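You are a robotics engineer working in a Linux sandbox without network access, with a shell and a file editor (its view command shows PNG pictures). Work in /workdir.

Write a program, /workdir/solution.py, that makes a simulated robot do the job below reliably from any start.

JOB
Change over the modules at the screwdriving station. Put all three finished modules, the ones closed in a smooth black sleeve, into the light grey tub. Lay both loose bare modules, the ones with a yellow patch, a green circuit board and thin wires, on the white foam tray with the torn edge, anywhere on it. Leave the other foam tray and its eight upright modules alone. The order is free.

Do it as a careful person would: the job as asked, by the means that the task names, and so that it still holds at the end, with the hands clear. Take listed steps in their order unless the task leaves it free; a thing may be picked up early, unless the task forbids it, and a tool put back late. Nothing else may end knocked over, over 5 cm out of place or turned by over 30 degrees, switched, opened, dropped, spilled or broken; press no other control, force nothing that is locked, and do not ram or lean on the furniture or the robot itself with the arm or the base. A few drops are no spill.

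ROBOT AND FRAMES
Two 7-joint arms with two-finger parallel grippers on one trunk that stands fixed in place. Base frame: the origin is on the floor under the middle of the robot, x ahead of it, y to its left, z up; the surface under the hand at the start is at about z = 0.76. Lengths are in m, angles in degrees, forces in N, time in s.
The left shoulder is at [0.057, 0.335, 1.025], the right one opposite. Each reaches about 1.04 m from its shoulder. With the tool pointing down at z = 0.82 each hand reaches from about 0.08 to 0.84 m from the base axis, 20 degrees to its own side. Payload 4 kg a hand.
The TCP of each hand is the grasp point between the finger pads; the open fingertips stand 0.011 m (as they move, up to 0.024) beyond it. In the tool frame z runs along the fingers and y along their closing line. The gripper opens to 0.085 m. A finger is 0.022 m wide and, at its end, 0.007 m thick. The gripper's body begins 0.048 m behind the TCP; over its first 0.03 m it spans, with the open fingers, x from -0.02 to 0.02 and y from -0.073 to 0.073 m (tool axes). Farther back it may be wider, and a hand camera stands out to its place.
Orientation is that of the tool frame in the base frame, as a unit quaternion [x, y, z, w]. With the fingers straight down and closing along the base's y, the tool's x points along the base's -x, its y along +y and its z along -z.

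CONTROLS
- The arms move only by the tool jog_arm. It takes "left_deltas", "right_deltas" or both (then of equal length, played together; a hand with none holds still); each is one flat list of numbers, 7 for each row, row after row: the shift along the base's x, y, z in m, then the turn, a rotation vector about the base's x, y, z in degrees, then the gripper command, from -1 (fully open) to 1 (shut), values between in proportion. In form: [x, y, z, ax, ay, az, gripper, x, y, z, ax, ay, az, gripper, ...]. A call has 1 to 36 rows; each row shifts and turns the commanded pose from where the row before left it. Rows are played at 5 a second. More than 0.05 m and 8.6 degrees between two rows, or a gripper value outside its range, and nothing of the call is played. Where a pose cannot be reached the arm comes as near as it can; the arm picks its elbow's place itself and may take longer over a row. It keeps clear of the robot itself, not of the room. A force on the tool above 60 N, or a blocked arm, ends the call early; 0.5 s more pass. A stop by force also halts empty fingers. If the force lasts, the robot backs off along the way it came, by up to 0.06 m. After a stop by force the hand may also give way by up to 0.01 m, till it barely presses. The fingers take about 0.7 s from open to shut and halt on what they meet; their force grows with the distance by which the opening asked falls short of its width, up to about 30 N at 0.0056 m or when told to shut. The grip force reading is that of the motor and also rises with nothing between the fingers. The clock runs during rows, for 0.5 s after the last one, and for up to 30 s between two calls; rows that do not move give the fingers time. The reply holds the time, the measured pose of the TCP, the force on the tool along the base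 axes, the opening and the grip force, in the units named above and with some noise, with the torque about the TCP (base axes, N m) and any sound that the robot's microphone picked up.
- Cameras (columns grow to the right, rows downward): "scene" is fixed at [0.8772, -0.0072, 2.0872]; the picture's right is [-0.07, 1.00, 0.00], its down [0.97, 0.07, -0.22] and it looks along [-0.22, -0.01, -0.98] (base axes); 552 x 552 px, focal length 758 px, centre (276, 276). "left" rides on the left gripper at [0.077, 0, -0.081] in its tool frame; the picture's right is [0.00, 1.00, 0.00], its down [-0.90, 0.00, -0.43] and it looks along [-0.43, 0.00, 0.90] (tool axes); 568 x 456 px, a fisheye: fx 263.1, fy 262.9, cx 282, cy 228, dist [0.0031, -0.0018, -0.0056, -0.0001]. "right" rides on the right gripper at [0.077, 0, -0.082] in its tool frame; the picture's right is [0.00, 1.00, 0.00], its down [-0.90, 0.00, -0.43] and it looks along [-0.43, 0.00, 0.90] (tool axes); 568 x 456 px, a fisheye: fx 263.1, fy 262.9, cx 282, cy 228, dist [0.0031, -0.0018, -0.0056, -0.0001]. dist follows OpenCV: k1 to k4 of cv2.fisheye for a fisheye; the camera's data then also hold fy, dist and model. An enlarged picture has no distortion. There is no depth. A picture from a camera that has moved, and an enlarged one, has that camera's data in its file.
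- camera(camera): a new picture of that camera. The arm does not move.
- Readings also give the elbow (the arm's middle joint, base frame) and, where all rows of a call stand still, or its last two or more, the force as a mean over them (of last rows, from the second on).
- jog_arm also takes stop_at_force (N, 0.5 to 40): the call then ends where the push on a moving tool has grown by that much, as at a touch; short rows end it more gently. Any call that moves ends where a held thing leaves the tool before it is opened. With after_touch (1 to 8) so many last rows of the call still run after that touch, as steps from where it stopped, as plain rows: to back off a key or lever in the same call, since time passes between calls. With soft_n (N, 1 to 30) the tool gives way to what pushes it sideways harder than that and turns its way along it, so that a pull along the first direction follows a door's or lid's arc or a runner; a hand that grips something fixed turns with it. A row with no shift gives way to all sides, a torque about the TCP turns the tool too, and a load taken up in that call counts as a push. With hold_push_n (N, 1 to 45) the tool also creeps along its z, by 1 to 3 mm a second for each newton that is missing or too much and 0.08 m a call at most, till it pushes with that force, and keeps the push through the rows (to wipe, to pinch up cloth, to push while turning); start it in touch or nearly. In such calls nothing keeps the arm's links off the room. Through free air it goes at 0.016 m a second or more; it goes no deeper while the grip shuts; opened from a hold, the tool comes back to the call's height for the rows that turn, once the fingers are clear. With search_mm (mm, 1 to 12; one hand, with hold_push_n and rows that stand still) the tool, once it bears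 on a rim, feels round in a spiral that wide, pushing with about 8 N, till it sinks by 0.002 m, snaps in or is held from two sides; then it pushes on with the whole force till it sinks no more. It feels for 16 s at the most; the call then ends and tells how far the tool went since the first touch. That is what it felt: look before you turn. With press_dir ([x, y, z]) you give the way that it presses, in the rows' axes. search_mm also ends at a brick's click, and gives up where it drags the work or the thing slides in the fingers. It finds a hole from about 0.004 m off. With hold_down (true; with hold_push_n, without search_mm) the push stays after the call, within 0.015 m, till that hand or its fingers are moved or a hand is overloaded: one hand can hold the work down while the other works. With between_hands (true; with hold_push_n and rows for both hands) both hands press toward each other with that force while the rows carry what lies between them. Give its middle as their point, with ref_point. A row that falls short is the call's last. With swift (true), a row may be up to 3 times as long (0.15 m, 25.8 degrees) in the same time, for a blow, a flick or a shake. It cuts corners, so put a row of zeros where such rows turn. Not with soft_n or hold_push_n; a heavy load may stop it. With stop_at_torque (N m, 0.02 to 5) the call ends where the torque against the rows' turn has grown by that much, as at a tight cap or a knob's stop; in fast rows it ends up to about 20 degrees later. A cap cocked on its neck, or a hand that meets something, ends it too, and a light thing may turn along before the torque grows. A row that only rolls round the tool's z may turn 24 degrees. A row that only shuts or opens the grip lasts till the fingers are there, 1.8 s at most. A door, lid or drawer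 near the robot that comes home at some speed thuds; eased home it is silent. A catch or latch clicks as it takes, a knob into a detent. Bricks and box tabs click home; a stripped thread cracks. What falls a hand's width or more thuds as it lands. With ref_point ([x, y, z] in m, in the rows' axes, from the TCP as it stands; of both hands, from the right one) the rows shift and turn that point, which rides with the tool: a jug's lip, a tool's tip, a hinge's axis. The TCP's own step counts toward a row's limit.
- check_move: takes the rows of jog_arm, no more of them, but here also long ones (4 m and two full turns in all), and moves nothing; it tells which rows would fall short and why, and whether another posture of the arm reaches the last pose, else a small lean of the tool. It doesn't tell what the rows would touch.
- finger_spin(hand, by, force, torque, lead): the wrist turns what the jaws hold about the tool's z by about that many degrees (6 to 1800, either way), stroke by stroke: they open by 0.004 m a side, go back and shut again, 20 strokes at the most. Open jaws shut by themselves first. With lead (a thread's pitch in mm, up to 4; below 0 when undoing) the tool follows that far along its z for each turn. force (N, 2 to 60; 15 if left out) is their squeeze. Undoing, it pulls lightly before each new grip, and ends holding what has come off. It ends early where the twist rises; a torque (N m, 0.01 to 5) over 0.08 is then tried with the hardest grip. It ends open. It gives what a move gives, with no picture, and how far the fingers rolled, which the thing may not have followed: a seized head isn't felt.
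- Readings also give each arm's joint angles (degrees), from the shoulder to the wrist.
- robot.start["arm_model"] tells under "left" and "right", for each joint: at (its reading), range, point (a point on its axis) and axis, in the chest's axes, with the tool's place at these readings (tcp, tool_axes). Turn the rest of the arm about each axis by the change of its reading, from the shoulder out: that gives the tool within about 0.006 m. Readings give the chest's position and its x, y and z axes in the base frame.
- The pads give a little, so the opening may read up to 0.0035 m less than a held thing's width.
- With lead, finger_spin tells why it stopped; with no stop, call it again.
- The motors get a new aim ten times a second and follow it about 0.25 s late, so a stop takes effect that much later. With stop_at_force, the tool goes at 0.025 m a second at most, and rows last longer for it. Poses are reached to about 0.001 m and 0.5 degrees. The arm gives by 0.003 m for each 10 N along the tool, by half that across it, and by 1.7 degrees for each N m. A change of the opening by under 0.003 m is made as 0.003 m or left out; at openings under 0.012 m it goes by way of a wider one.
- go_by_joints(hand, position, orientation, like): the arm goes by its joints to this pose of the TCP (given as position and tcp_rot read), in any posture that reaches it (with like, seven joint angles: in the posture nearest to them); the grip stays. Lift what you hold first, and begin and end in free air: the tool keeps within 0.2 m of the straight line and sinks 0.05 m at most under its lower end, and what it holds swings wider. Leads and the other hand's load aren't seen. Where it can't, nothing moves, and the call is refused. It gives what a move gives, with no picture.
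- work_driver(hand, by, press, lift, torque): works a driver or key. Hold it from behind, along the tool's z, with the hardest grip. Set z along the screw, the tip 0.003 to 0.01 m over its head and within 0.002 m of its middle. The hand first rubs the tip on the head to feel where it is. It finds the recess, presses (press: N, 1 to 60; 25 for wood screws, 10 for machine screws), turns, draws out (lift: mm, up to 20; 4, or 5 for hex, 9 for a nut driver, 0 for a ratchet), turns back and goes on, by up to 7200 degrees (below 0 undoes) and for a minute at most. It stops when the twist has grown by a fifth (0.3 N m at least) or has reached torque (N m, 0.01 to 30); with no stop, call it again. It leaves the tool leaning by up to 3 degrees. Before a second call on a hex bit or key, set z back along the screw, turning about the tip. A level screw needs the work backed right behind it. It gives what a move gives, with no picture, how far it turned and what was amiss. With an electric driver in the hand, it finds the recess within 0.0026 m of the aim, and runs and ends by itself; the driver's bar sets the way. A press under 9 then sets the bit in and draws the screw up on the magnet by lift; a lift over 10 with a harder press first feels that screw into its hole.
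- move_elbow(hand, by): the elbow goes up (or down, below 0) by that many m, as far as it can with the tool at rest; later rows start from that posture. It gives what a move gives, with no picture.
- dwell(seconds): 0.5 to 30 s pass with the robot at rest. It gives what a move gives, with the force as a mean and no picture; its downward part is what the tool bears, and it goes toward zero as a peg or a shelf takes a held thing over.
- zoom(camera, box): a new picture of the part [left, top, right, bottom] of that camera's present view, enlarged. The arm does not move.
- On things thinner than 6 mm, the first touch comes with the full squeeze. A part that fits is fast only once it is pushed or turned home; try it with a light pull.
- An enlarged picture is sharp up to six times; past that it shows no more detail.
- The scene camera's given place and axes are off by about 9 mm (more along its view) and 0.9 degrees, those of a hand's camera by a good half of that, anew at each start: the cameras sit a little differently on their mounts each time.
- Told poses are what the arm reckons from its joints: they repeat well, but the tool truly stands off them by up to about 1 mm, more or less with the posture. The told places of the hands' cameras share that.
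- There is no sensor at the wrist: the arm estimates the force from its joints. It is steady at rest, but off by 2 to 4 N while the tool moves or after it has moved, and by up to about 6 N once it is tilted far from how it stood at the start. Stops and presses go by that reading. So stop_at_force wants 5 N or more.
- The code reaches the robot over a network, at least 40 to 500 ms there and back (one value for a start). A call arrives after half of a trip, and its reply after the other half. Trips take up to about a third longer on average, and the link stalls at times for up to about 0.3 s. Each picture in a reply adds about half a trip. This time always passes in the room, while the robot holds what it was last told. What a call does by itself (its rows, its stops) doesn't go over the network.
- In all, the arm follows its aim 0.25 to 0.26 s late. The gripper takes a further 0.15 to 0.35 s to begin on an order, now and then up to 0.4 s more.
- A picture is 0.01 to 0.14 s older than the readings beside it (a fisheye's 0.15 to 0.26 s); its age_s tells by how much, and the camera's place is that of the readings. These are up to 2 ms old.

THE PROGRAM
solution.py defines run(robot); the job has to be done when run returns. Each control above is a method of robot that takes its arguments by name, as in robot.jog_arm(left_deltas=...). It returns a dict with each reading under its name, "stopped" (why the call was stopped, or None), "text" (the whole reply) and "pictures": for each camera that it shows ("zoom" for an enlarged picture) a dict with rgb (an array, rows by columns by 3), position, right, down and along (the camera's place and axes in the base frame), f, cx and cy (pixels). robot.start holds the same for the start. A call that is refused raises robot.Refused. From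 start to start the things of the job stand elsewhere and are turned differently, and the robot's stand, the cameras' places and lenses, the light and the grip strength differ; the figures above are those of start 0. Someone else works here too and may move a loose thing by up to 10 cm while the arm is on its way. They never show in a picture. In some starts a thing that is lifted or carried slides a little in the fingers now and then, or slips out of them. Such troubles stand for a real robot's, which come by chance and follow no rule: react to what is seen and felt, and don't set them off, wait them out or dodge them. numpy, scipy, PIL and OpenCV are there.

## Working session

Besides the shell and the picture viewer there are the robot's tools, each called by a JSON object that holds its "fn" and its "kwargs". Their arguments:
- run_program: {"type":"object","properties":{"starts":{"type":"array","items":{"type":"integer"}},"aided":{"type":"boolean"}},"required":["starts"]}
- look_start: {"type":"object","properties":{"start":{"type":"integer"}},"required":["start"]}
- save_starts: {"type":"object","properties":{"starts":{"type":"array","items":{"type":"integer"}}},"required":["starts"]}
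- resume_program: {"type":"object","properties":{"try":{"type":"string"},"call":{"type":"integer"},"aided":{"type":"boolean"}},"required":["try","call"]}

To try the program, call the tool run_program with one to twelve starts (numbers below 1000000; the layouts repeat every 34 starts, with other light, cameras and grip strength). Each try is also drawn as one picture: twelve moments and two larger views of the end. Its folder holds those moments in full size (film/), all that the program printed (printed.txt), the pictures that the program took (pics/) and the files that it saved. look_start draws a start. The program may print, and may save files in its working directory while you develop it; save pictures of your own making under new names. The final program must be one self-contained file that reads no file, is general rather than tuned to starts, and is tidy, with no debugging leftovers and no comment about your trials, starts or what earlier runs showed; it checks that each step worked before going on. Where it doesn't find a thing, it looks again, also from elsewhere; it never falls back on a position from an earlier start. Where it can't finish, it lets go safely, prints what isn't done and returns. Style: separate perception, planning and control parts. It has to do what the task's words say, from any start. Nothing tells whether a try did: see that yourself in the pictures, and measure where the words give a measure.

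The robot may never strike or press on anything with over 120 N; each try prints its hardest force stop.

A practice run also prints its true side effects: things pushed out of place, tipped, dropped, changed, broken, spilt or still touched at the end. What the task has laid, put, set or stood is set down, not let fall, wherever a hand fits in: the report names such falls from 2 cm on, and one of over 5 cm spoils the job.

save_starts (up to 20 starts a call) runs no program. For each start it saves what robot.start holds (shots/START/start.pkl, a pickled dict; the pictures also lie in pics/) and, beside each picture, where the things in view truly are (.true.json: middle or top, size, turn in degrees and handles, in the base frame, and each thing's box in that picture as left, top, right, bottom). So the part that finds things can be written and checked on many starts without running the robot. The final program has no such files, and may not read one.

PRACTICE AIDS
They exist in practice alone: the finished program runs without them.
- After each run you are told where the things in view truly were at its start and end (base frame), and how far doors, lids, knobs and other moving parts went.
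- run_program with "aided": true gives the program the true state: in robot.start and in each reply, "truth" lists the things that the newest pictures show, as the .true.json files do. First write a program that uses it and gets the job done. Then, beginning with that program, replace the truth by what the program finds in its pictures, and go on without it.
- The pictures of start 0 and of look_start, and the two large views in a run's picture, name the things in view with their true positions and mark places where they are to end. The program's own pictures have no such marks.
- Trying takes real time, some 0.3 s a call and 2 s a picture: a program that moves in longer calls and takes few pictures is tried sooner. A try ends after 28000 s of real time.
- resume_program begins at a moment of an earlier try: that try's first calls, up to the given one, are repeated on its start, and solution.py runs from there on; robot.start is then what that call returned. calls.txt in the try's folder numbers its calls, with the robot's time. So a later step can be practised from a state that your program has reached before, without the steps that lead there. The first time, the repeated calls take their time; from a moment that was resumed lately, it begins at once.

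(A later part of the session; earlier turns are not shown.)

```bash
def run(robot):
    job = Job(robot)
    try:
        job.work()
    except robot.Refused as refusal:
        print(f"The robot refused a call: {refusal}")
        job.let_go()
    missing = job.shortfall()
    print("Not done: " + "; ".join(missing) if missing else "Done: three modules in the tub, two on the tray.")
E
python - <<'E'
s=open('p3_plan.py').read()
s=s.replace('''    def next_move(self, world):
        return next((move for move in self.candidates(world) if move is not None), None)''','''    def next_move(self, world):
        if world.tub is None or world.tray is None:
            return None
        return next((move for move in self.candidates(world) if move is not None), None)

    def take_note(self, move, progress):
        """Counts moves in a row that brought no module home, so that other ways get their turn."""
        if progress:
            self.setbacks.clear()
        else:
            self.setbacks[move.goal] += 1''')
open('p3_plan.py','w').write(s)
s=open('p4_control.py').read()
s=s.replace('''    def set_opening(self''','''    def rise(self, hand, z):
        here = self.pose(hand)
        self.move(hand, here.shifted(up=z - here.xyz[2]), step=0.012)

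    def set_opening(self''')
open('p4_control.py','w').write(s)
s=open('p1_head.py').read()
s=s.replace('''self.heading), up])
''','''self.heading), up])

    def toward(self, other, distance):
        return replace(self, xyz=self.xyz + distance * (other.xyz - self.xyz) / np.linalg.norm(other.xyz - self.xyz))
''')
open('p1_head.py','w').write(s)
E
cat > devlog.py <<'E'

# DEV
import pickle, time
_log = open('log.txt', 'w')
def LOG(*a): print(*[round(float(x), 4) if isinstance(x, (float, np.floating)) else x for x in a], file=_log, flush=True)
Thing.__repr__ = lambda s: f'{s.kind}({s.xy[0]:.4f},{s.xy[1]:.4f},{s.yaw:.1f},z{s.z:.3f},L{s.likeness:.2f})'
def from_truth(t):
    out=[]
    for x in (t['things'] if isinstance(t,dict) else t):
        n=x['name']
        if n in('finished module','sleeved module'): th=Thing('sleeved',np.array(x['centre'][:2])-turn((0.0038,0),x['yaw']),x['yaw'],x['foot_top_z'][0])
        elif n=='electronics module': th=Thing('bare',np.array(x['centre'][:2])+turn((0.0105-x['size'][0]/2,0),x['yaw']),x['yaw'],x['foot_top_z'][0])
        elif n=='pass tub': th=Thing('tub',np.array(x['centre'][:2]),x['yaw'])
        elif n=='torn foam tray' and 'top' in x: th=Thing('tray',np.array(x['top'][:2])-turn((0.0015,0.001),x['yaw']+90),x['yaw']+90)
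        else: continue
        th.raw=x; th.likeness=x.get('tilt',0); out.append(th)
    return out
class Recorder:
    def __init__(s, robot): s.robot, s.n, s.last = robot, 0, robot.start
    def __getattr__(s, name):
        f = getattr(s.robot, name)
        if name not in ('camera', 'zoom', 'jog_arm', 'go_by_joints'): return f
        def call(**k):
            rep = f(**k)
            if name in ('camera', 'zoom'):
                pic = dict(list(rep['pictures'].values())[0]); pic['rgb'] = cv2.imencode('.png', pic['rgb'])[1]
                pickle.dump(dict(pic=pic, tag=name, args=k, truth=rep.get('truth'), rep={a: b for a, b in s.last.items() if a not in ('pictures', 'truth')}), open(f'rec_{s.n:03d}.pkl', 'wb'))
                LOG(f'  [{s.n}]', k['camera'], *(['TRUTH', from_truth(rep['truth'])] if rep.get('truth') and (name == 'camera' or k['box'][2] - k['box'][0] > 0.45 * s.robot.start['pictures']['scene']['f']) else [])); s.n += 1
            else:
                s.last = rep
                if rep['stopped']: LOG('   stopped:', rep['stopped'], 't', rep['time_s'])
            return rep
        return call
_run = run
def run(robot):
    t = time.process_time(); _run(Recorder(robot)); print('cpu', round(time.process_time() - t))
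E
cat > build.sh <<'E'
cd /workdir/dev
if [ "$1" = final ]; then cat p1_head.py p2a_match.py p2b_find.py p3_plan.py p4_control.py p5_job.py | grep -v '^ *LOG(' > ../solution.py
else cat p1_head.py p2a_match.py p2b_find.py p3_plan.py p4_control.py p5_job.py devlog.py > ../solution.py; fi
python -c "import ast;ast.parse(open('/workdir/solution.py').read())"; wc -l ../solution.py
E
cat > base.py <<'E'
import sys,time,json,pickle; sys.path.insert(0,'/workdir/dev')
from recs import *
for _f in 'p1_head p2a_match p2b_find p3_plan p4_control p5_job'.split(): exec(open(f'/workdir/dev/{_f}.py').read())
exec(open('/workdir/dev/devlog.py').read().replace("open('log.txt', 'w')","sys.stdout"))
cv2.setNumThreads(1); np.set_printoptions(suppress=True,linewidth=200,precision=3)
def axes_of(p): return np.array([p['right'],p['down'],p['along']])
def start_of(s): return pickle.load(open(f'/workdir/shots/{s}/start.pkl','rb'))
def tool_of(s,hand,p):
    st=start_of(s); q=st['pictures'][hand]; R0=Rotation.from_quat(st[hand+'_tcp_rot']).as_matrix()
    A=axes_of(q)@R0; t=R0.T@(q['position']-st[hand+'_position'])
    R=Rotation.from_matrix(axes_of(p).T@A); return p['position']-R.apply(t),R
def side(view,t,cell=0.0005,half=0.045,mid=(0,0)):
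    low=t.to_base(mid)-half; n=int(2*half/cell)
    c,s=view.flatten(low,(n,n),cell,t.z+LEVELS[t.kind]); d=paint(view.shapes(t),low,(n,n),cell,ground_colour(t.z))
    o=c*(0.5+0.5*s[...,None]); o2=o.copy(); o2[cv2.Canny(np.uint8(d),20,40)>0]=(255,0,255)
    return np.hstack([o2,o])[::-1,::-1]
E
cat > t7.py <<'E'
from base import *
for s in (0,1,2,3,10,11):
    for r in list(recs(f'006_start{s}',['look']))[:2]:
        t0=time.time(); m=find_mount(r['pic'],*tool_of(s,r['hand'],r['pic'])); w=find_station(View(r['pic'],m),World(),WORK_CENTRE,WORK_HALF); print('   ',w.tub,w.tray,round(time.time()-t0,1))
ims=[]
for s in (0,3,5,8,12,17,18,19):
    v=View(start_of(s)['pictures']['scene'],np.zeros(6)); T=from_truth(json.load(open(f'/workdir/shots/{s}/pics/000_scene.true.json')))
    w=find_station(v,World(),WORK_CENTRE,WORK_HALF); w.modules=likeliest(find_modules(v,w,WORK_CENTRE,WORK_HALF)); c=Clutter(v,w,WORK_CENTRE,WORK_HALF)
    im=v.flatten(c.low,c.gaps.shape,c.CELL,.78)[0]; im[c.gaps==0]=im[c.gaps==0]*.5+(127,0,0); ims.append(im[::-1,::-1])
sheet(ims,4,'../pics/a.png',(400,400))
E
bash build.sh; python t7.py | cut -c1-330
```

```text
1210 ../solution.py
mount [-0.9  8.2  0.4] [-0.23  0.17  0.01] 0.9013 0.0582
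    tub(0.8173,0.1018,92.7,z0.760,L0.70) tray(0.8701,-0.1253,-0.7,z0.760,L0.66) 2.6
mount [-1.2  3.2 -8.7] [-0.32  0.53  0.06] 0.9057 0.0478
    tub(0.8162,0.1043,93.3,z0.760,L0.56) tray(0.8696,-0.1232,-0.3,z0.760,L0.63) 2.5
mount [ -1.1   4.6 -15.9] [-0.82 -0.25 -0.56] 0.8321 0.0717
    tub(0.7668,0.0075,85.1,z0.760,L0.70) tray(0.7891,-0.2244,-8.4,z0.760,L0.68) 2.4
mount [-6.5  2.   2.4] [-0.53  0.67 -0.31] 0.9009 0.0658
    tub(0.7663,0.0083,84.9,z0.760,L0.70) tray(0.7876,-0.2241,-8.4,z0.760,L0.67) 2.4
mount [1.5 2.2 5. ] [-0.29 -0.32  0.02] 0.8934 0.0733
    tub(0.7492,0.1285,89.1,z0.760,L0.67) tray(0.7873,-0.1019,-4.4,z0.760,L0.66) 2.4
mount [-1.9 -7.9 -0.6] [ 0.13 -0.22  0.19] 0.8867 0.0255
    tub(0.7498,0.1288,89.3,z0.760,L0.73) tray(0.7880,-0.1015,-4.3,z0.760,L0.68) 2.5
mount [0.  1.7 0.6] [-0.27 -0.53  0.57] 0.853 0.0683
    tub(0.8189,0.0463,89.0,z0.760,L0.70) tray(0.8566,-0.1833,-4.5,z0.760,L0.65) 2.5
mount [-1.9 -0.1  2. ] [-0.18 -0.21  0.41] 0.8704 0.0302
    tub(0.8202,0.0485,88.9,z0.760,L0.72) tray(0.8577,-0.1820,-4.6,z0.760,L0.66) 2.5
mount [  2.1  -2.3 -13.2] [-0.01 -0.29 -0.03] 0.8947 0.046
    tub(0.8356,0.0889,87.0,z0.760,L0.71) tray(0.8655,-0.1429,-6.5,z0.760,L0.67) 2.6
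mount [-0.2 -5.8  1.7] [-0.81  0.43 -0.11] 0.9045 0.074
    tub(0.8343,0.0876,87.1,z0.760,L0.70) tray(0.8642,-0.1440,-6.4,z0.760,L0.66) 2.6
mount [-4.7  0.3 -9.2] [ 0.08 -0.    0.61] 0.9032 0.0743
    tub(0.8238,-0.0383,83.4,z0.760,L0.73) tray(0.8390,-0.2712,-10.1,z0.760,L0.67) 2.4
mount [1.9 0.1 6. ] [-0.14 -0.64 -0.35] 0.8841 0.0313
    tub(0.8227,-0.0379,83.2,z0.760,L0.74) tray(0.8367,-0.2702,-10.2,z0.760,L0.68) 2.5
found [sleeved(0.6498,-0.0396,132.2,z0.760,L0.70), sleeved(0.8659,-0.1535,-86.7,z0.774,L0.64), sleeved(0.9278,-0.1068,-87.7,z0.774,L0.62), sleeved(0.5717,0.0369,-154.4,z0.760,L0.16), sleeved(0.7329,-0.3239,-138.8,z0.760,L0.21), bare(0.6440,0.1560,103.8,z0.760,L0.46), bare(0.5794,0.0419,-156.0,z0.760,L0.45)]
found [sleeved(0.6375,-0.1303,-57.4,z0.760,L0.58), sleeved(0.8368,-0.2098,-93.8,z0.774,L0.55), sleeved(0.9028,-0.1683,-91.7,z0.774,L0.33), sleeved(0.8386,-0.1909,171.4,z0.774,L0.16), bare(0.6641,0.0813,-157.3,z0.760,L0.33), bare(0.6113,-0.0144,-98.4,z0.760,L0.31)]
found [sleeved(0.7251,-0.1647,-6.3,z0.760,L0.62), sleeved(0.8370,-0.2787,85.7,z0.774,L0.47), sleeved(0.9066,-0.2360,-94.9,z0.774,L0.38), sleeved(0.8395,-0.2567,171.9,z0.774,L0.15), bare(0.7365,-0.0353,87.8,z0.760,L0.37), bare(0.7109,0.1400,-2.2,z0.760,L0.37)]
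found [sleeved(0.7580,-0.1232,94.1,z0.774,L0.60), sleeved(0.6268,-0.0222,-117.2,z0.760,L0.52), sleeved(0.8192,-0.0763,92.4,z0.774,L0.49), sleeved(0.7581,-0.1015,178.6,z0.774,L0.16), bare(0.4424,0.1780,-160.5,z0.760,L0.42), bare(0.5875,0.1122,40.0,z0.760,L0.41)]
found [sleeved(0.4796,-0.1555,-169.4,z0.760,L0.73), sleeved(0.7423,-0.2229,-93.7,z0.774,L0.65), sleeved(0.8116,-0.1839,-94.7,z0.774,L0.51), bare(0.6128,-0.1302,158.8,z0.760,L0.36), bare(0.5753,-0.0123,-136.4,z0.760,L0.32), bare(0.4889,-0.1547,-168.7,z0.760,L0.20)]
found [sleeved(0.7717,-0.1760,-93.8,z0.774,L0.51), sleeved(0.6395,-0.0830,30.7,z0.760,L0.46), sleeved(0.8397,-0.1360,-94.5,z0.774,L0.29), sleeved(0.4195,-0.2935,92.3,z0.760,L0.20), bare(0.4518,-0.0093,143.3,z0.760,L0.30), bare(0.6181,0.0349,160.8,z0.760,L0.25)]
found [sleeved(0.7152,-0.1752,124.5,z0.760,L0.68), sleeved(0.8283,-0.2430,87.5,z0.774,L0.64), sleeved(0.8955,-0.2039,86.1,z0.774,L0.53), sleeved(0.3436,0.3326,-57.8,z0.760,L0.18), sleeved(0.5356,-0.0345,-172.3,z0.760,L0.20), bare(0.5449,-0.0350,-167.4,z0.760,L0.44), bare(0.6340,-0.1093,-134.8,z0.760,L0.42), bare(0.7199,-0.1831,1
found [sleeved(0.6240,-0.1123,-64.3,z0.760,L0.74), sleeved(0.8118,-0.2101,-95.4,z0.774,L0.63), sleeved(0.8799,-0.1728,-95.8,z0.774,L0.61), sleeved(0.6539,-0.3604,-147.0,z0.760,L0.23), bare(0.5316,-0.0422,-22.9,z0.760,L0.45), bare(0.6974,0.1146,-82.7,z0.760,L0.46)]
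```

View /workdir/pics/a.png

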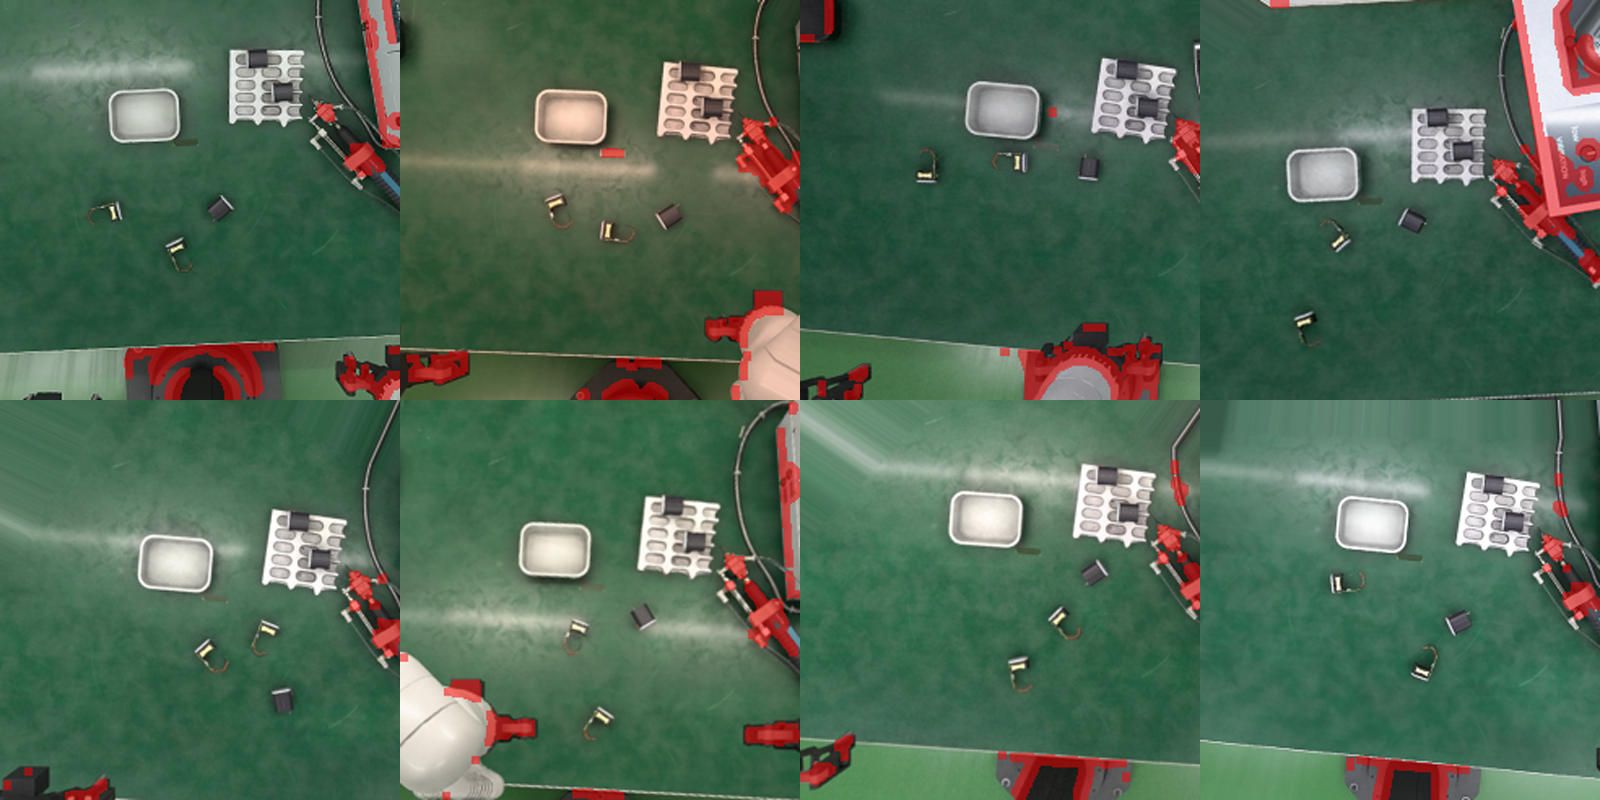

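```bash
cd /workdir && ls dev && cat dev/build.sh && cat dev/p1_head.py && cat dev/devlog.py
```

```text
a.pkl
b.pkl
base.py
build.sh
c.pkl
cal.pkl
cal.py
cal2.py
cal3.py
cal4.py
crop.py
d.pkl
devlog.py
fing.py
fing2.py
lib0.py
meas.py
mk_mounts.py
mont.py
mounts.pkl
mounts_cal.pkl
p1_head.py
p2a_match.py
p2b_find.py
p3_plan.py
p4_control.py
p5_job.py
recs.py
rep.py
stub.py
t1.py
t2.py
t3.py
t4.py
t5.py
t6.py
t7.py
tplan.py
truemount.py
cd /workdir/dev
if [ "$1" = final ]; then cat p1_head.py p2a_match.py p2b_find.py p3_plan.py p4_control.py p5_job.py | grep -v '^ *LOG(' > ../solution.py
else cat p1_head.py p2a_match.py p2b_find.py p3_plan.py p4_control.py p5_job.py devlog.py > ../solution.py; fi
python -c "import ast;ast.parse(open('/workdir/solution.py').read())"; wc -l ../solution.py
"""Module change-over at the screwdriving station.

The three sleeved modules go into the light grey tub, the two bare modules onto the torn foam tray.
Tub and tray lie beyond straight-down reach, so the hand leans outward with its camera on top and
keeps one lean from pick to set-down. Lengths are in m, angles in degrees, places in the base frame.
"""
from collections import Counter
from dataclasses import dataclass, field, replace
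from itertools import product

import cv2
import numpy as np
from scipy import ndimage
from scipy.optimize import least_squares
from scipy.spatial.transform import Rotation

HANDS = ("left", "right")
WANTED = {"sleeved": 3, "bare": 2}
BENCH_Z = 0.76
# The square of the bench that both arms can work in.
WORK_CENTRE, WORK_HALF = np.array([0.67, 0.0]), 0.37

# A module's own x runs from its grey cap to its pin or wires; its origin is where it is gripped.
MODULE_WIDTH, MODULE_HEIGHT = 0.0354, 0.0176
SLEEVED_LENGTH, PIN_END, PIN_SIDE = 0.039, 0.027, 0.0085
BARE_SPAN = (-0.0105, 0.055)
# The tub's own x runs along its length. Outlines are half length, half width and corner radius.
TUB_OUTSIDE, TUB_INSIDE = (0.0637, 0.0473, 0.023), (0.058, 0.0418, 0.016)
TUB_FLOOR, TUB_HEIGHT = 0.004, 0.035
# The tray's own x and y point to its two straight edges.
TRAY_OUTLINE, TRAY_HEIGHT = (0.068, 0.068, 0.002), 0.014

MAX_OPENING = 0.085


def wrap(angle, period=360.0):
    return (angle + period / 2) % period - period / 2


def turn(points, angle):
    """Points (..., 2) turned about the vertical."""
    c, s = np.cos(np.radians(angle)), np.sin(np.radians(angle))
    return np.asarray(points, float) @ np.array([[c, s], [-s, c]])


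def outline_distance(points, outline):
    """Signed distance of points (..., 2) from a rounded rectangle about the origin."""
    half_x, half_y, radius = outline
    dx, dy = np.abs(points[..., 0]) - half_x + radius, np.abs(points[..., 1]) - half_y + radius
    return np.hypot(np.maximum(dx, 0), np.maximum(dy, 0)) + np.minimum(np.maximum(dx, dy), 0) - radius


def fingertip(opening):
    """How far the fingertips stand beyond the TCP; they swing on a parallel linkage."""
    return np.sqrt(0.0572 ** 2 - (opening / 2 - 0.0052) ** 2) - 0.0332


def gripper_boxes(opening):
    """The hand as boxes in the tool frame, each given by its x, y and z range."""
    tip, face = fingertip(opening), opening / 2
    boxes = [((-0.038, 0.038), (-0.043, 0.043), (-0.36, -0.085)),
             ((-0.02, 0.02), (-0.04, 0.04), (-0.085, -0.048)),
             ((-0.055, -0.03), (-0.018, 0.018), (-0.12, -0.078))]
    finger = [(0.011, 0.0, 0.0075, 0.0, 0.0375), (0.007, 0.0075, 0.012, 0.007, 0.043),
              (0.0195, 0.002, 0.013, 0.04, 0.06), (0.0135, 0.0, 0.026, 0.043, 0.062),
              (0.02, -0.005, 0.036, 0.062, 0.11)]
    for side, (half, inner, outer, near, far) in product((-1, 1), finger):
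        boxes.append(((-half, half), (side * (face + inner), side * (face + outer)), (tip - far, tip - near)))
    return boxes


@dataclass(eq=False)
class Thing:
    """A thing lying level: the place and turn of its own frame and the height of its underside."""
    kind: str
    xy: np.ndarray
    yaw: float
    z: float = BENCH_Z
    likeness: float = 0.0

    def to_base(self, points):
        return self.xy + turn(points, self.yaw)

    def to_own(self, points):
        return turn(np.asarray(points) - self.xy, -self.yaw)

    def solid(self, points):
        """Points (n, 3) of the thing in the base frame."""
        return np.column_stack([self.to_base(points[:, :2]), self.z + points[:, 2]])


@dataclass(eq=False)
class HandPose:
    """A TCP pose with a level closing line: the fingers lean by `lean` towards `heading`."""
    xyz: np.ndarray
    heading: float
    lean: float

    @property
    def rotation(self):
        return Rotation.from_euler("ZYX", [self.heading, -self.lean, 180], degrees=True)

    def shifted(self, ahead=0.0, up=0.0):
        return replace(self, xyz=self.xyz + [*turn((ahead, 0), self.heading), up])

    def toward(self, other, distance):
        return replace(self, xyz=self.xyz + distance * (other.xyz - self.xyz) / np.linalg.norm(other.xyz - self.xyz))


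@dataclass
class World:
    """What is known of the station. `clutter` tells the distance from all other things on the bench."""
    tub: Thing = None
    tray: Thing = None
    modules: list = field(default_factory=list)
    clutter: object = None

    def of_kind(self, kind):
        return [module for module in self.modules if module.kind == kind]

    def without(self, module):
        return replace(self, modules=[other for other in self.modules if other is not module])

    def in_tub(self, xy):
        return self.tub is not None and outline_distance(self.tub.to_own(xy), TUB_INSIDE) < -0.005

    def on_tray(self, xy, margin=0.0):
        return self.tray is not None and outline_distance(self.tray.to_own(xy), TRAY_OUTLINE) < -margin

    def support(self, xy):
        """Height of the surface on which a module lies at each of the places xy (..., 2)."""
        level = np.full(np.shape(xy)[:-1], BENCH_Z)
        return level + np.where(self.in_tub(xy), TUB_FLOOR, np.where(self.on_tray(xy), TRAY_HEIGHT, 0.0))

    def is_home(self, module):
        if module.kind == "sleeved":
            return self.in_tub(module.xy)
        return self.on_tray(module.xy, 0.012) and self.on_tray(module.to_base((0.022, 0)), 0.02)

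# DEV
import pickle, time
_log = open('log.txt', 'w')
def LOG(*a): print(*[round(float(x), 4) if isinstance(x, (float, np.floating)) else x for x in a], file=_log, flush=True)
Thing.__repr__ = lambda s: f'{s.kind}({s.xy[0]:.4f},{s.xy[1]:.4f},{s.yaw:.1f},z{s.z:.3f},L{s.likeness:.2f})'
def from_truth(t):
    out=[]
    for x in (t['things'] if isinstance(t,dict) else t):
        n=x['name']
        if n in('finished module','sleeved module'): th=Thing('sleeved',np.array(x['centre'][:2])-turn((0.0038,0),x['yaw']),x['yaw'],x['foot_top_z'][0])
        elif n=='electronics module': th=Thing('bare',np.array(x['centre'][:2])+turn((0.0105-x['size'][0]/2,0),x['yaw']),x['yaw'],x['foot_top_z'][0])
        elif n=='pass tub': th=Thing('tub',np.array(x['centre'][:2]),x['yaw'])
        elif n=='torn foam tray' and 'top' in x: th=Thing('tray',np.array(x['top'][:2])-turn((0.0015,0.001),x['yaw']+90),x['yaw']+90)
        else: continue
        th.raw=x; th.likeness=x.get('tilt',0); out.append(th)
    return out
class Recorder:
    def __init__(s, robot): s.robot, s.n, s.last = robot, 0, robot.start
    def __getattr__(s, name):
        f = getattr(s.robot, name)
        if name not in ('camera', 'zoom', 'jog_arm', 'go_by_joints'): return f
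        def call(**k):
            rep = f(**k)
            if name in ('camera', 'zoom'):
                pic = dict(list(rep['pictures'].values())[0]); pic['rgb'] = cv2.imencode('.png', pic['rgb'])[1]
                pickle.dump(dict(pic=pic, tag=name, args=k, truth=rep.get('truth'), rep={a: b for a, b in s.last.items() if a not in ('pictures', 'truth')}), open(f'rec_{s.n:03d}.pkl', 'wb'))
                LOG(f'  [{s.n}]', k['camera'], *(['TRUTH', from_truth(rep['truth'])] if rep.get('truth') and (name == 'camera' or k['box'][2] - k['box'][0] > 0.45 * s.robot.start['pictures']['scene']['f']) else [])); s.n += 1
            else:
                s.last = rep
                if rep['stopped']: LOG('   stopped:', rep['stopped'], 't', rep['time_s'])
            return rep
        return call
_run = run
def run(robot):
    t = time.process_time(); _run(Recorder(robot)); print('cpu', round(time.process_time() - t))
```

```bash
cd /workdir && cat dev/p2a_match.py dev/p2b_find.py
```

```text
# ----------------------------------------------------------------------------------------------
# Perception: things are drawn as the camera would see them, and the drawing is compared with the picture
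# ----------------------------------------------------------------------------------------------

WHITE, GREY, DARK, BLACK = ((shade,) * 3 for shade in (220, 140, 72, 42))
GREEN, YELLOW, RED, OLIVE = (55, 115, 80), (235, 230, 160), (170, 70, 55), (45, 75, 40)
# Rows: brightness, greenness and warmth, from logarithmic R, G and B.
OPPONENTS = np.float32([[1 / 3, 1 / 3, 1 / 3], [-1.0, 2.0, -1.0], [0.7, 0.0, -0.7]])


def rounded(half_a, half_b, radius):
    """Points on a rounded rectangle about the origin."""
    angles = np.radians([90 * quarter + 22.5 * k for quarter in range(4) for k in range(5)])
    signs = np.repeat([(1, 1), (-1, 1), (-1, -1), (1, -1)], 5, axis=0)
    return signs * (half_a - radius, half_b - radius) + radius * np.stack([np.cos(angles), np.sin(angles)], axis=1)


def block(x, y, z):
    return np.array(list(product(x, y, z)), float)


def barrel(x, half_width, half_height):
    """A length of module: an oval section along x."""
    return np.array([(end, y, 8.8 + z) for end in x for y, z in rounded(half_width, half_height, half_height)])


def plate(outline, z, middle=(0, 0)):
    return np.array([(*point, z) for point in rounded(*outline) + middle])


def wire(points):
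    thickness = block(*[(-0.6, 0.6)] * 3)
    return [np.vstack([thickness + start, thickness + end]) for start, end in zip(points, points[1:])]


def cap(face):
    return [(0, WHITE, barrel((face, face + 3.6), 17.7, 8.8)), (0, BLACK, barrel((face + 3.6, face + 6.2), 17.4, 8.6))]


# Convex parts as (layer, colour, corners in mm). Later layers cover earlier ones, nearer parts farther ones.
PARTS = {
    "sleeved": [*cap(-19.4),
                (-1, RED, block((-11.5, -7.5), (16, 18.9), (7, 11))),
                (-1, WHITE, block((19, 27), (8.1, 8.9), (8.4, 9.2))),
                (0, BLACK, barrel((-13.2, 19.4), 17.0, 8.3)),
                (1, DARK, block((-13.2, 19.4), (-12, 12), (16.5, 17.1))),
                (2, GREY, block((-12, 19.4), (-0.1, 0.1), (17.1,)))],
    "bare": [*cap(-10.5),
             *[(-1, RED, piece) for piece in wire([(35, -16, 9), (44, -12, 9), (49, -4, 9), (49, 3, 9), (43, 12, 9)])],
             (-1, OLIVE, block((-4, 41), (-17.3, -15.9), (2, 15))),
             (0, BLACK, block((-4.2, 8), (-15.5, 15.5), (1.5, 15.5))),
             (0, BLACK, block((8, 11), (12.5, 16), (3, 14))),
             (0, BLACK, block((8, 11), (-15.5, -12.5), (3, 14))),
             (1, YELLOW, block((-0.3, 6.3), (-12, 11.5), (16,))),
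             (1, WHITE, block((15.5, 22.5), (-15.8, -13.3), (9, 13)))],
    "tub": [(0, GREY, np.vstack([plate((61, 44.5, 21), 0), plate((63.7, 47.3, 23), 35)])),
            (1, WHITE, plate((63.7, 47.3, 23), 35)),
            (2, GREY, plate((59, 42.7, 18.5), 35))],
    "tray": [(0, WHITE, block((-60, 67.5), (-60, 69), (0, 14))),
             *[(0, WHITE, block((-69, -60), y, (0, 14))) for y in ((57, 69), (10, 21), (-39, -27))],
             *[(1, (175,) * 3, plate((9.5, half, 9.4), 14, (-45 + 23.7 * column, y)))
               for column in range(5) for y, half in ((39.5, 19), (-8.5, 19), (-49, 11.5))]],
}
# Height above a thing's underside at which the picture is flattened to look for it.
LEVELS = {"sleeved": 0.012, "bare": 0.014, "tub": TUB_HEIGHT, "tray": TRAY_HEIGHT}


def opponents(colours):
    return cv2.GaussianBlur(np.log(colours + np.float32(20)) @ OPPONENTS.T, (0, 0), 0.9)


def edges(colours):
    """Gradients of the opponent colours along both axes, levelled so that all clear edges count alike."""
    shades = opponents(colours)
    gradient = np.dstack([cv2.Sobel(shades, -1, *order, scale=1 / 8) for order in ((1, 0), (0, 1))])
    return gradient / np.sqrt((gradient ** 2).sum(axis=2, keepdims=True) + np.float32(0.07 ** 2))


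def paint(shapes, low, size, cell, ground):
    """Convex shapes (colour, points) drawn in their order on a grid of cells that begins at `low`."""
    canvas = np.full((3 * size[0], 3 * size[1], 3), ground, np.uint8)
    for colour, points in shapes:
        pixels = np.int32(np.round(16 * (3 * (points - low) / cell + 1)))[:, ::-1]
        cv2.fillConvexPoly(canvas, cv2.convexHull(np.ascontiguousarray(pixels)), colour, cv2.LINE_8, 4)
    return np.float32(cv2.resize(canvas, (int(size[1]), int(size[0])), interpolation=cv2.INTER_AREA))


def ground_colour(z):
    """The colour around a thing whose underside is at height z."""
    if BENCH_Z + TUB_FLOOR / 2 < z < BENCH_Z + TRAY_HEIGHT + 0.005:
        return GREY if z < BENCH_Z + TRAY_HEIGHT / 2 else WHITE
    return GREEN


def peak_offset(values, index):
    """How far the true peak lies beside the best sample, in samples."""
    if not 0 < index < len(values) - 1:
        return 0.0
    before, best, after = values[index - 1:index + 2]
    return 0.5 * (after - before) / max(2 * best - before - after, 1e-9)


class View:
    """A picture and its camera, whose given pose is corrected by a shift and a turn in its own axes."""

    def __init__(self, picture, correction):
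        self.picture, self.rgb = picture, np.float32(picture["rgb"])
        self.position, self.axes = self.corrected(correction)
        rows, columns = np.indices(self.rgb.shape[:2])
        radius = np.hypot(columns - picture["cx"], rows - picture["cy"])
        self.clear = np.uint8(radius < (1.05 * picture["f"] if self.is_fisheye() else np.inf))

    def is_fisheye(self):
        return self.picture.get("model") == "fisheye"

    def corrected(self, correction):
        axes = np.array([self.picture[name] for name in ("right", "down", "along")])
        return self.picture["position"] + correction[:3] @ axes, Rotation.from_rotvec(correction[3:]).as_matrix() @ axes

    def project(self, points):
        picture = self.picture
        x, y, z = np.moveaxis((points - self.position) @ self.axes.T, -1, 0)
        scale = 1 / np.maximum(z, 1e-3)
        if self.is_fisheye():
            radius = np.hypot(x, y) + 1e-9
            angle = np.arctan2(radius, z)
            scale = angle * np.polyval([*picture["dist"][::-1], 1], angle ** 2) / radius
        return np.stack([picture["cx"] + picture["f"] * x * scale,
                         picture["cy"] + picture.get("fy", picture["f"]) * y * scale], axis=-1)

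    def hide(self, corners):
        """Leaves out of all comparisons what a convex solid covers."""
        cv2.fillConvexPoly(self.clear, cv2.convexHull(np.int32(self.project(corners))), 0)

    def brightness(self, points):
        pixels = np.moveaxis(self.project(points) - 0.5, -1, 0)
        return ndimage.map_coordinates(ndimage.gaussian_filter(self.rgb.mean(axis=2), 0.5), pixels[::-1], order=3)

    def flatten(self, low, size, cell, z):
        """The picture's colours on a level grid at height z, and which of its cells it shows."""
        x, y = np.meshgrid(*[low[k] + cell * (np.arange(2 * size[k]) - 0.5) / 2 for k in (0, 1)], indexing="ij")
        pixels = np.float32(self.project(np.dstack([x, y, np.full_like(x, z)])) - 0.5)
        colours = cv2.remap(self.rgb, pixels, None, cv2.INTER_LINEAR, borderMode=cv2.BORDER_REPLICATE)
        shown = cv2.remap(self.clear, pixels[::2, ::2], None, cv2.INTER_NEAREST)
        return (cv2.resize(colours, None, fx=0.5, fy=0.5, interpolation=cv2.INTER_AREA),
                np.float32(cv2.erode(shown, np.ones((5, 5), np.uint8))))

    def shapes(self, thing):
        """The thing's parts as they appear on its level, in drawing order."""
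        eye, level = 1000 * thing.to_own(self.position[:2])[0], thing.z + LEVELS[thing.kind]
        shapes = []
        for _, colour, corners in sorted(PARTS[thing.kind], key=lambda part: (
                part[0], min(eye - part[2][:, 0].min(), part[2][:, 0].max() - eye))):
            rays = thing.solid(corners / 1000) - self.position
            shapes.append((colour, self.position[:2] + rays[:, :2] * (level - self.position[2]) / rays[:, 2:]))
        return shapes

    def edge_likeness(self, guess, reach, yaws, cell):
        """How well the thing's edges fit at each turn and each shift up to `reach`: an array (turns, x, y) up to 1."""
        steps = int(np.ceil(reach / cell))
        drawings = [self.shapes(replace(guess, yaw=yaw)) for yaw in yaws]
        spans = [np.vstack([points for _, points in shapes]) for shapes in drawings]
        low = np.vstack(spans).min(axis=0) - 4 * cell
        firsts = [np.int32((span.min(axis=0) - low) / cell) - 3 for span in spans]
        counts = [np.int32(np.ptp(span, axis=0) / cell) + 9 for span in spans]
        size = np.max(np.add(firsts, counts), axis=0) + 2 * steps
        colours, shown = self.flatten(low - steps * cell, size, cell, guess.z + LEVELS[guess.kind])
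        seen = edges(colours) * shown[..., None]
        layers = (seen[..., :3], seen[..., 3:], (seen ** 2).sum(axis=2), shown)
        scores = []
        for shapes, first, count in zip(drawings, firsts, counts):
            model = edges(paint(shapes, low + first * cell, count, cell, ground_colour(guess.z)))
            strength = (model ** 2).sum(axis=2)
            templates = (model[..., :3], model[..., 3:], np.float32(strength > 0.002), strength)
            window = tuple(slice(first[k], first[k] + count[k] + 2 * steps) for k in (0, 1))
            along, across, busy, visible = [cv2.matchTemplate(layer[window], template, cv2.TM_CCORR)
                                            for layer, template in zip(layers, templates)]
            visible = np.maximum(visible, 0.7 * strength.sum())
            scores.append((along + across) / np.sqrt(np.maximum(busy, visible) * visible))
        return np.array(scores)

    def fit(self, guess, reach, turns, cell):
        """The best fitting thing near a guess; `turns` are the evenly spaced changes of its turn to try."""
        scores = self.edge_likeness(guess, reach, guess.yaw + np.asarray(turns), cell)
        k, i, j = np.unravel_index(np.argmax(scores), scores.shape)
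        shift = np.array([i + peak_offset(scores[k, :, j], i), j + peak_offset(scores[k, i], j)]) - scores.shape[1] // 2
        yaw = guess.yaw + np.interp(k + peak_offset(scores.max(axis=(1, 2)), k), range(len(turns)), turns)
        return replace(guess, xy=guess.xy + cell * shift, yaw=wrap(yaw), likeness=float(scores[k, i, j]))

    def colour_likeness(self, thing):
        """How well the colours in and around the thing agree with the picture's, up to 1; None if it is hidden."""
        cell, shapes, ground = 0.001, self.shapes(thing), ground_colour(thing.z)
        span = np.vstack([points for _, points in shapes])
        low, size = span.min(axis=0) - 6 * cell, np.int32(np.ptp(span, axis=0) / cell) + 13
        drawing = paint(shapes, low, size, cell, ground)
        colours, shown = self.flatten(low, size, cell, thing.z + LEVELS[thing.kind])
        body = (drawing != np.float32(ground)).any(axis=2)
        if shown[body].mean() < 0.7:
            return None
        area = ndimage.binary_dilation(body, iterations=3) & (shown > 0)
        seen, model = (shades[area] - shades[area].mean(axis=0) for shades in map(opponents, (colours, drawing)))
        return float(2 * (seen * model).sum() / (seen ** 2 + model ** 2).sum())


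def rough_matches(view, kind, world, centre, half):
    """Rough places and turns of what looks like the kind within a square, on each surface that is there."""
    cell, step = (0.0016, 10) if kind in WANTED else (0.003, 7.5)
    yaws = np.arange(0, 180 if kind == "tub" else 360, step)
    steps = np.arange(-np.ceil(half / cell), np.ceil(half / cell) + 1) * cell
    grid = centre + np.dstack(np.meshgrid(steps, steps, indexing="ij"))
    supports = world.support(grid)
    for z in np.unique(supports):
        scores = view.edge_likeness(Thing(kind, centre, 0.0, z), half, yaws, cell)
        best = scores.max(axis=0) * (supports == z)
        for i, j in np.argwhere((best == ndimage.maximum_filter(best, 15)) & (best > 0.4)):
            yield Thing(kind, grid[i, j], yaws[scores[:, i, j].argmax()], z, best[i, j])


def settle(view, rough):
    """A thing's exact place. Sleeved modules and the tray are nearly square, so their four turns are compared."""
    cell, step = (0.0007, 2) if rough.kind in WANTED else (0.0011, 1)
    near = view.fit(rough, 7 * cell, step * np.arange(-4, 5, 2), 1.7 * cell)
    fits = [view.fit(replace(near, yaw=near.yaw + quarter), 7 * cell, (-step, 0, step), cell)
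            for quarter in ((0, 90, 180, 270) if rough.kind in ("sleeved", "tray") else (0,))]
    return max(fits, key=lambda thing: thing.likeness)


def distinct(things, spacing):
    """The things by falling likeness, without those that lie too near a likelier one."""
    kept = []
    for thing in sorted(things, key=lambda thing: -thing.likeness):
        if all(np.linalg.norm(thing.xy - other.xy) > spacing for other in kept):
            kept.append(thing)
    return kept


def find_station(view, world, centre, half):
    """The world with tub and tray where the view shows them within a square; unseen ones stay as they were."""
    found = [settle(view, rough) for kind in ("tub", "tray")
             for rough in distinct(rough_matches(view, kind, World(), centre, half), 0.05)[:2]]
    for thing in reversed(distinct(found, 0.09)):
        if thing.likeness > 0.51 and np.abs(thing.xy - centre).max() < half - 0.01:
            world = replace(world, **{thing.kind: thing})
    return world


def find_modules(view, world, centre, half):
    """The modules within a square, sought in windows small enough for one angle of view."""
    count = int(np.ceil(half / (0.3 * (view.position[2] - BENCH_Z))))
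    offsets = (np.arange(count) * 2 + 1 - count) * half / count
    found = []
    for kind in WANTED:
        rough = [module for offset in product(offsets, offsets)
                 for module in rough_matches(view, kind, world, centre + offset, half / count)]
        for module in (settle(view, module) for module in distinct(rough, 0.012)[:8]):
            found.append(replace(module, likeness=module.likeness * (view.colour_likeness(module) or 0.0)))
    LOG('found', [m for m in found if m.likeness > 0.15])
    return distinct([module for module in found if module.likeness > 0.22], 0.021)


def likeliest(modules, held_kind=None):
    """No more modules of each kind than there can be."""
    ranked = distinct(modules, 0.021)
    return [module for kind, count in WANTED.items()
            for module in [module for module in ranked if module.kind == kind][:count - (kind == held_kind)]]


class Clutter:
    """Where other things lie on the bench: bulky patches with sharp edges that are not bench green."""
    CELL, HEIGHT = 0.003, 0.06

    def __init__(self, view, world, centre, half):
        count, self.low = int(2 * half / self.CELL), centre - half
        colours, _ = view.flatten(self.low, (count, count), self.CELL, BENCH_Z + self.HEIGHT / 3)
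        greenness = opponents(colours)[..., 1]
        sharp = ndimage.binary_dilation((edges(colours) ** 2).sum(axis=2) > 0.8, iterations=4)
        patches = sharp & (greenness < 0.35 * np.median(greenness))
        grid = np.dstack([*(self.low[:, None, None] + self.CELL * np.indices(patches.shape)), np.zeros(patches.shape)])
        for thing in filter(None, [world.tub, world.tray, *world.modules]):
            patches &= distance_from(thing, grid) > 0.012
        patches &= ~world.in_tub(grid[..., :2]) if world.tub else True
        self.gaps = self.CELL * ndimage.distance_transform_edt(~ndimage.binary_opening(patches, np.ones((5, 5))))

    def distance(self, points):
        cells = np.clip(np.int32((points[..., :2] - self.low) / self.CELL + 0.5), 0, len(self.gaps) - 1)
        return np.maximum(self.gaps[cells[..., 0], cells[..., 1]], points[..., 2] - BENCH_Z - self.HEIGHT)


def strip_outline(opening):
    """Points around the light strips on the fingers' sides, with their outward normals, in the tool frame."""
    inner, outer, root, tip = opening / 2 + 0.001, opening / 2 + 0.0062, -0.0266, 0.0075
    marks = []
    for side in (-1, 1):
        marks += [(side * y, z, side * normal, 0) for z in np.linspace(root + 0.0035, tip - 0.0035, 12)
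                  for y, normal in ((inner, -1), (outer, 1))]
        marks += [(side * y, z, 0, normal) for y in np.linspace(inner + 0.0015, outer - 0.0015, 4)
                  for z, normal in ((root, -1.6), (tip, 1.6))]
    marks = np.array(marks)
    return np.insert(marks[:, :2], 0, 0.011, axis=1), np.insert(marks[:, 2:], 0, 0.0, axis=1)


def find_mount(picture, xyz, rotation):
    """A hand camera's correction (shift, turn) from the strips on its open fingers; None if they are not made out."""
    points, normals = strip_outline(MAX_OPENING)
    points, normals, facing = xyz + rotation.apply(points), rotation.apply(normals), rotation.apply((1, 0, 0))
    view = View(picture, np.zeros(6))
    shifts = block(range(-14, 15, 2), range(-14, 15, 2), range(-24, 25, 3)) / 1000
    inside, outside = view.brightness(np.array([points - 0.0015 * normals, points + 0.0015 * normals])[:, None]
                                      - (shifts @ view.axes)[:, None])
    contrast = np.tanh(4 * (inside - outside) / (inside + outside + 20)).mean(axis=1)
    mount = np.array([*shifts[contrast.argmax()], 0, 0, 0])

    def misses(mount, rays):
        position, axes = view.corrected(mount)
        rays = rays @ axes
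        hits = position + rays * ((points[0] - position) @ facing / (rays @ facing))[:, None]
        return ((hits - points) * normals).sum(axis=1) / (normals ** 2).sum(axis=1)

    for reach in (0.0018, 0.0012, 0.0009, 0.0009):
        view, offsets = View(picture, mount), np.linspace(-reach, reach, 19)
        falls = -np.diff(view.brightness(points[:, None] + offsets[:, None] * normals[:, None]), axis=1)
        weights = np.maximum(falls - 0.5 * falls.max(axis=1, keepdims=True), 1e-9)
        edge = weights @ (offsets[1:] + offsets[:-1]) / 2 / weights.sum(axis=1)
        rays = (points + edge[:, None] * normals - view.position) @ view.axes.T
        mount = least_squares(lambda mount: np.r_[misses(mount, rays) / 0.0001, mount / 0.007], mount,
                              loss="soft_l1", x_scale=0.001).x
    LOG('mount', np.round(mount[:3] * 1000, 1), np.round(np.degrees(mount[3:]), 2), contrast.max(), np.median(np.abs(misses(mount, rays))) * 1000)
    return mount if contrast.max() > 0.5 and np.median(np.abs(misses(mount, rays))) < 0.0002 else None


class Eyes:
    """Takes pictures and turns them into a World. The scene camera surveys; a hand's camera measures closely."""

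    def __init__(self, robot, arms):
        self.robot, self.arms = robot, arms
        self.corrections = {camera: np.zeros(6) for camera in (*HANDS, "scene")}

    def scene_view(self, centre, half):
        """An enlarged scene picture of a square on the bench."""
        whole = View(self.robot.start["pictures"]["scene"], self.corrections["scene"])
        pixels = whole.project(block((-half, half), (-half, half), (0,)) + (*centre, BENCH_Z))
        box = np.clip([pixels.min(axis=0), pixels.max(axis=0)], 0, whole.clear.shape[::-1])
        picture = self.robot.zoom(camera="scene", box=[int(edge) for edge in box.ravel()])["pictures"]["zoom"]
        return View(picture, self.corrections["scene"])

    def hand_view(self, hand):
        view = View(self.robot.camera(camera=hand)["pictures"][hand], self.corrections[hand])
        xyz, rotation = self.arms.frame(hand)
        for box in gripper_boxes(self.arms.opening(hand))[1:]:
            view.hide(xyz + rotation.apply(block(*[(min(span) - 0.002, max(span) + 0.002) for span in box])))
        return view

    def calibrate_hand(self, hand):
        """Finds how a hand's camera truly sits; the fingers must be fully open, over the bench. True if it worked."""
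        mount = find_mount(self.robot.camera(camera=hand)["pictures"][hand], *self.arms.frame(hand))
        if mount is not None:
            self.corrections[hand] = mount
        return mount is not None

    def calibrate_scene(self, world):
        """Shifts the scene camera so that it sees tub and tray where a hand's camera saw them."""
        view = self.scene_view(WORK_CENTRE, WORK_HALF)
        scene = find_station(view, World(), WORK_CENTRE, WORK_HALF)
        gaps = [near.xy - far.xy for near, far in ((world.tub, scene.tub), (world.tray, scene.tray)) if near and far]
        LOG('scene gaps', np.round(gaps, 4).tolist())
        if gaps and np.ptp(gaps, axis=0).max() < 0.015 and np.abs(gaps).max() < 0.06:
            self.corrections["scene"][:3] += view.axes[:, :2] @ np.mean(gaps, axis=0)

    def survey(self, world):
        """All that the scene camera shows of the work area."""
        wide = self.scene_view(WORK_CENTRE, WORK_HALF)
        world, half = find_station(wide, world, WORK_CENTRE, WORK_HALF), WORK_HALF / 2
        modules = [module for centre in WORK_CENTRE + block((-half, half), (-half, half), (0,))[:, :2]
                   for module in find_modules(self.scene_view(centre, half + 0.04), world, centre, half)]
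        world = replace(world, modules=likeliest(modules))
        return replace(world, clutter=Clutter(wide, world, WORK_CENTRE, WORK_HALF))

    def look(self, hand, world, centre, half=0.075, held=None):
        """The world as a hand's camera shows it in a square, and the held module as seen (None if it is not)."""
        view, seen = self.hand_view(hand), None
        if held is not None:
            seen = view.fit(held, 0.014, (-4, 0, 4), 0.0007)
            LOG('held', seen)
            seen = seen if seen.likeness > 0.35 else None
            view.hide((seen or held).solid(block((-0.023, 0.023), (-0.02, 0.02), (0, MODULE_HEIGHT))))
        world = find_station(view, world, centre, half + 0.07)
        found = find_modules(view, world, centre, half)
        out_of_sight = [module for module in world.modules
                        if (np.abs(module.xy - centre).max() > half or view.colour_likeness(module) is None)
                        and all(np.linalg.norm(module.xy - other.xy) > 0.021 for other in found)]
        return replace(world, modules=likeliest(found + out_of_sight, held and held.kind)), seen
```

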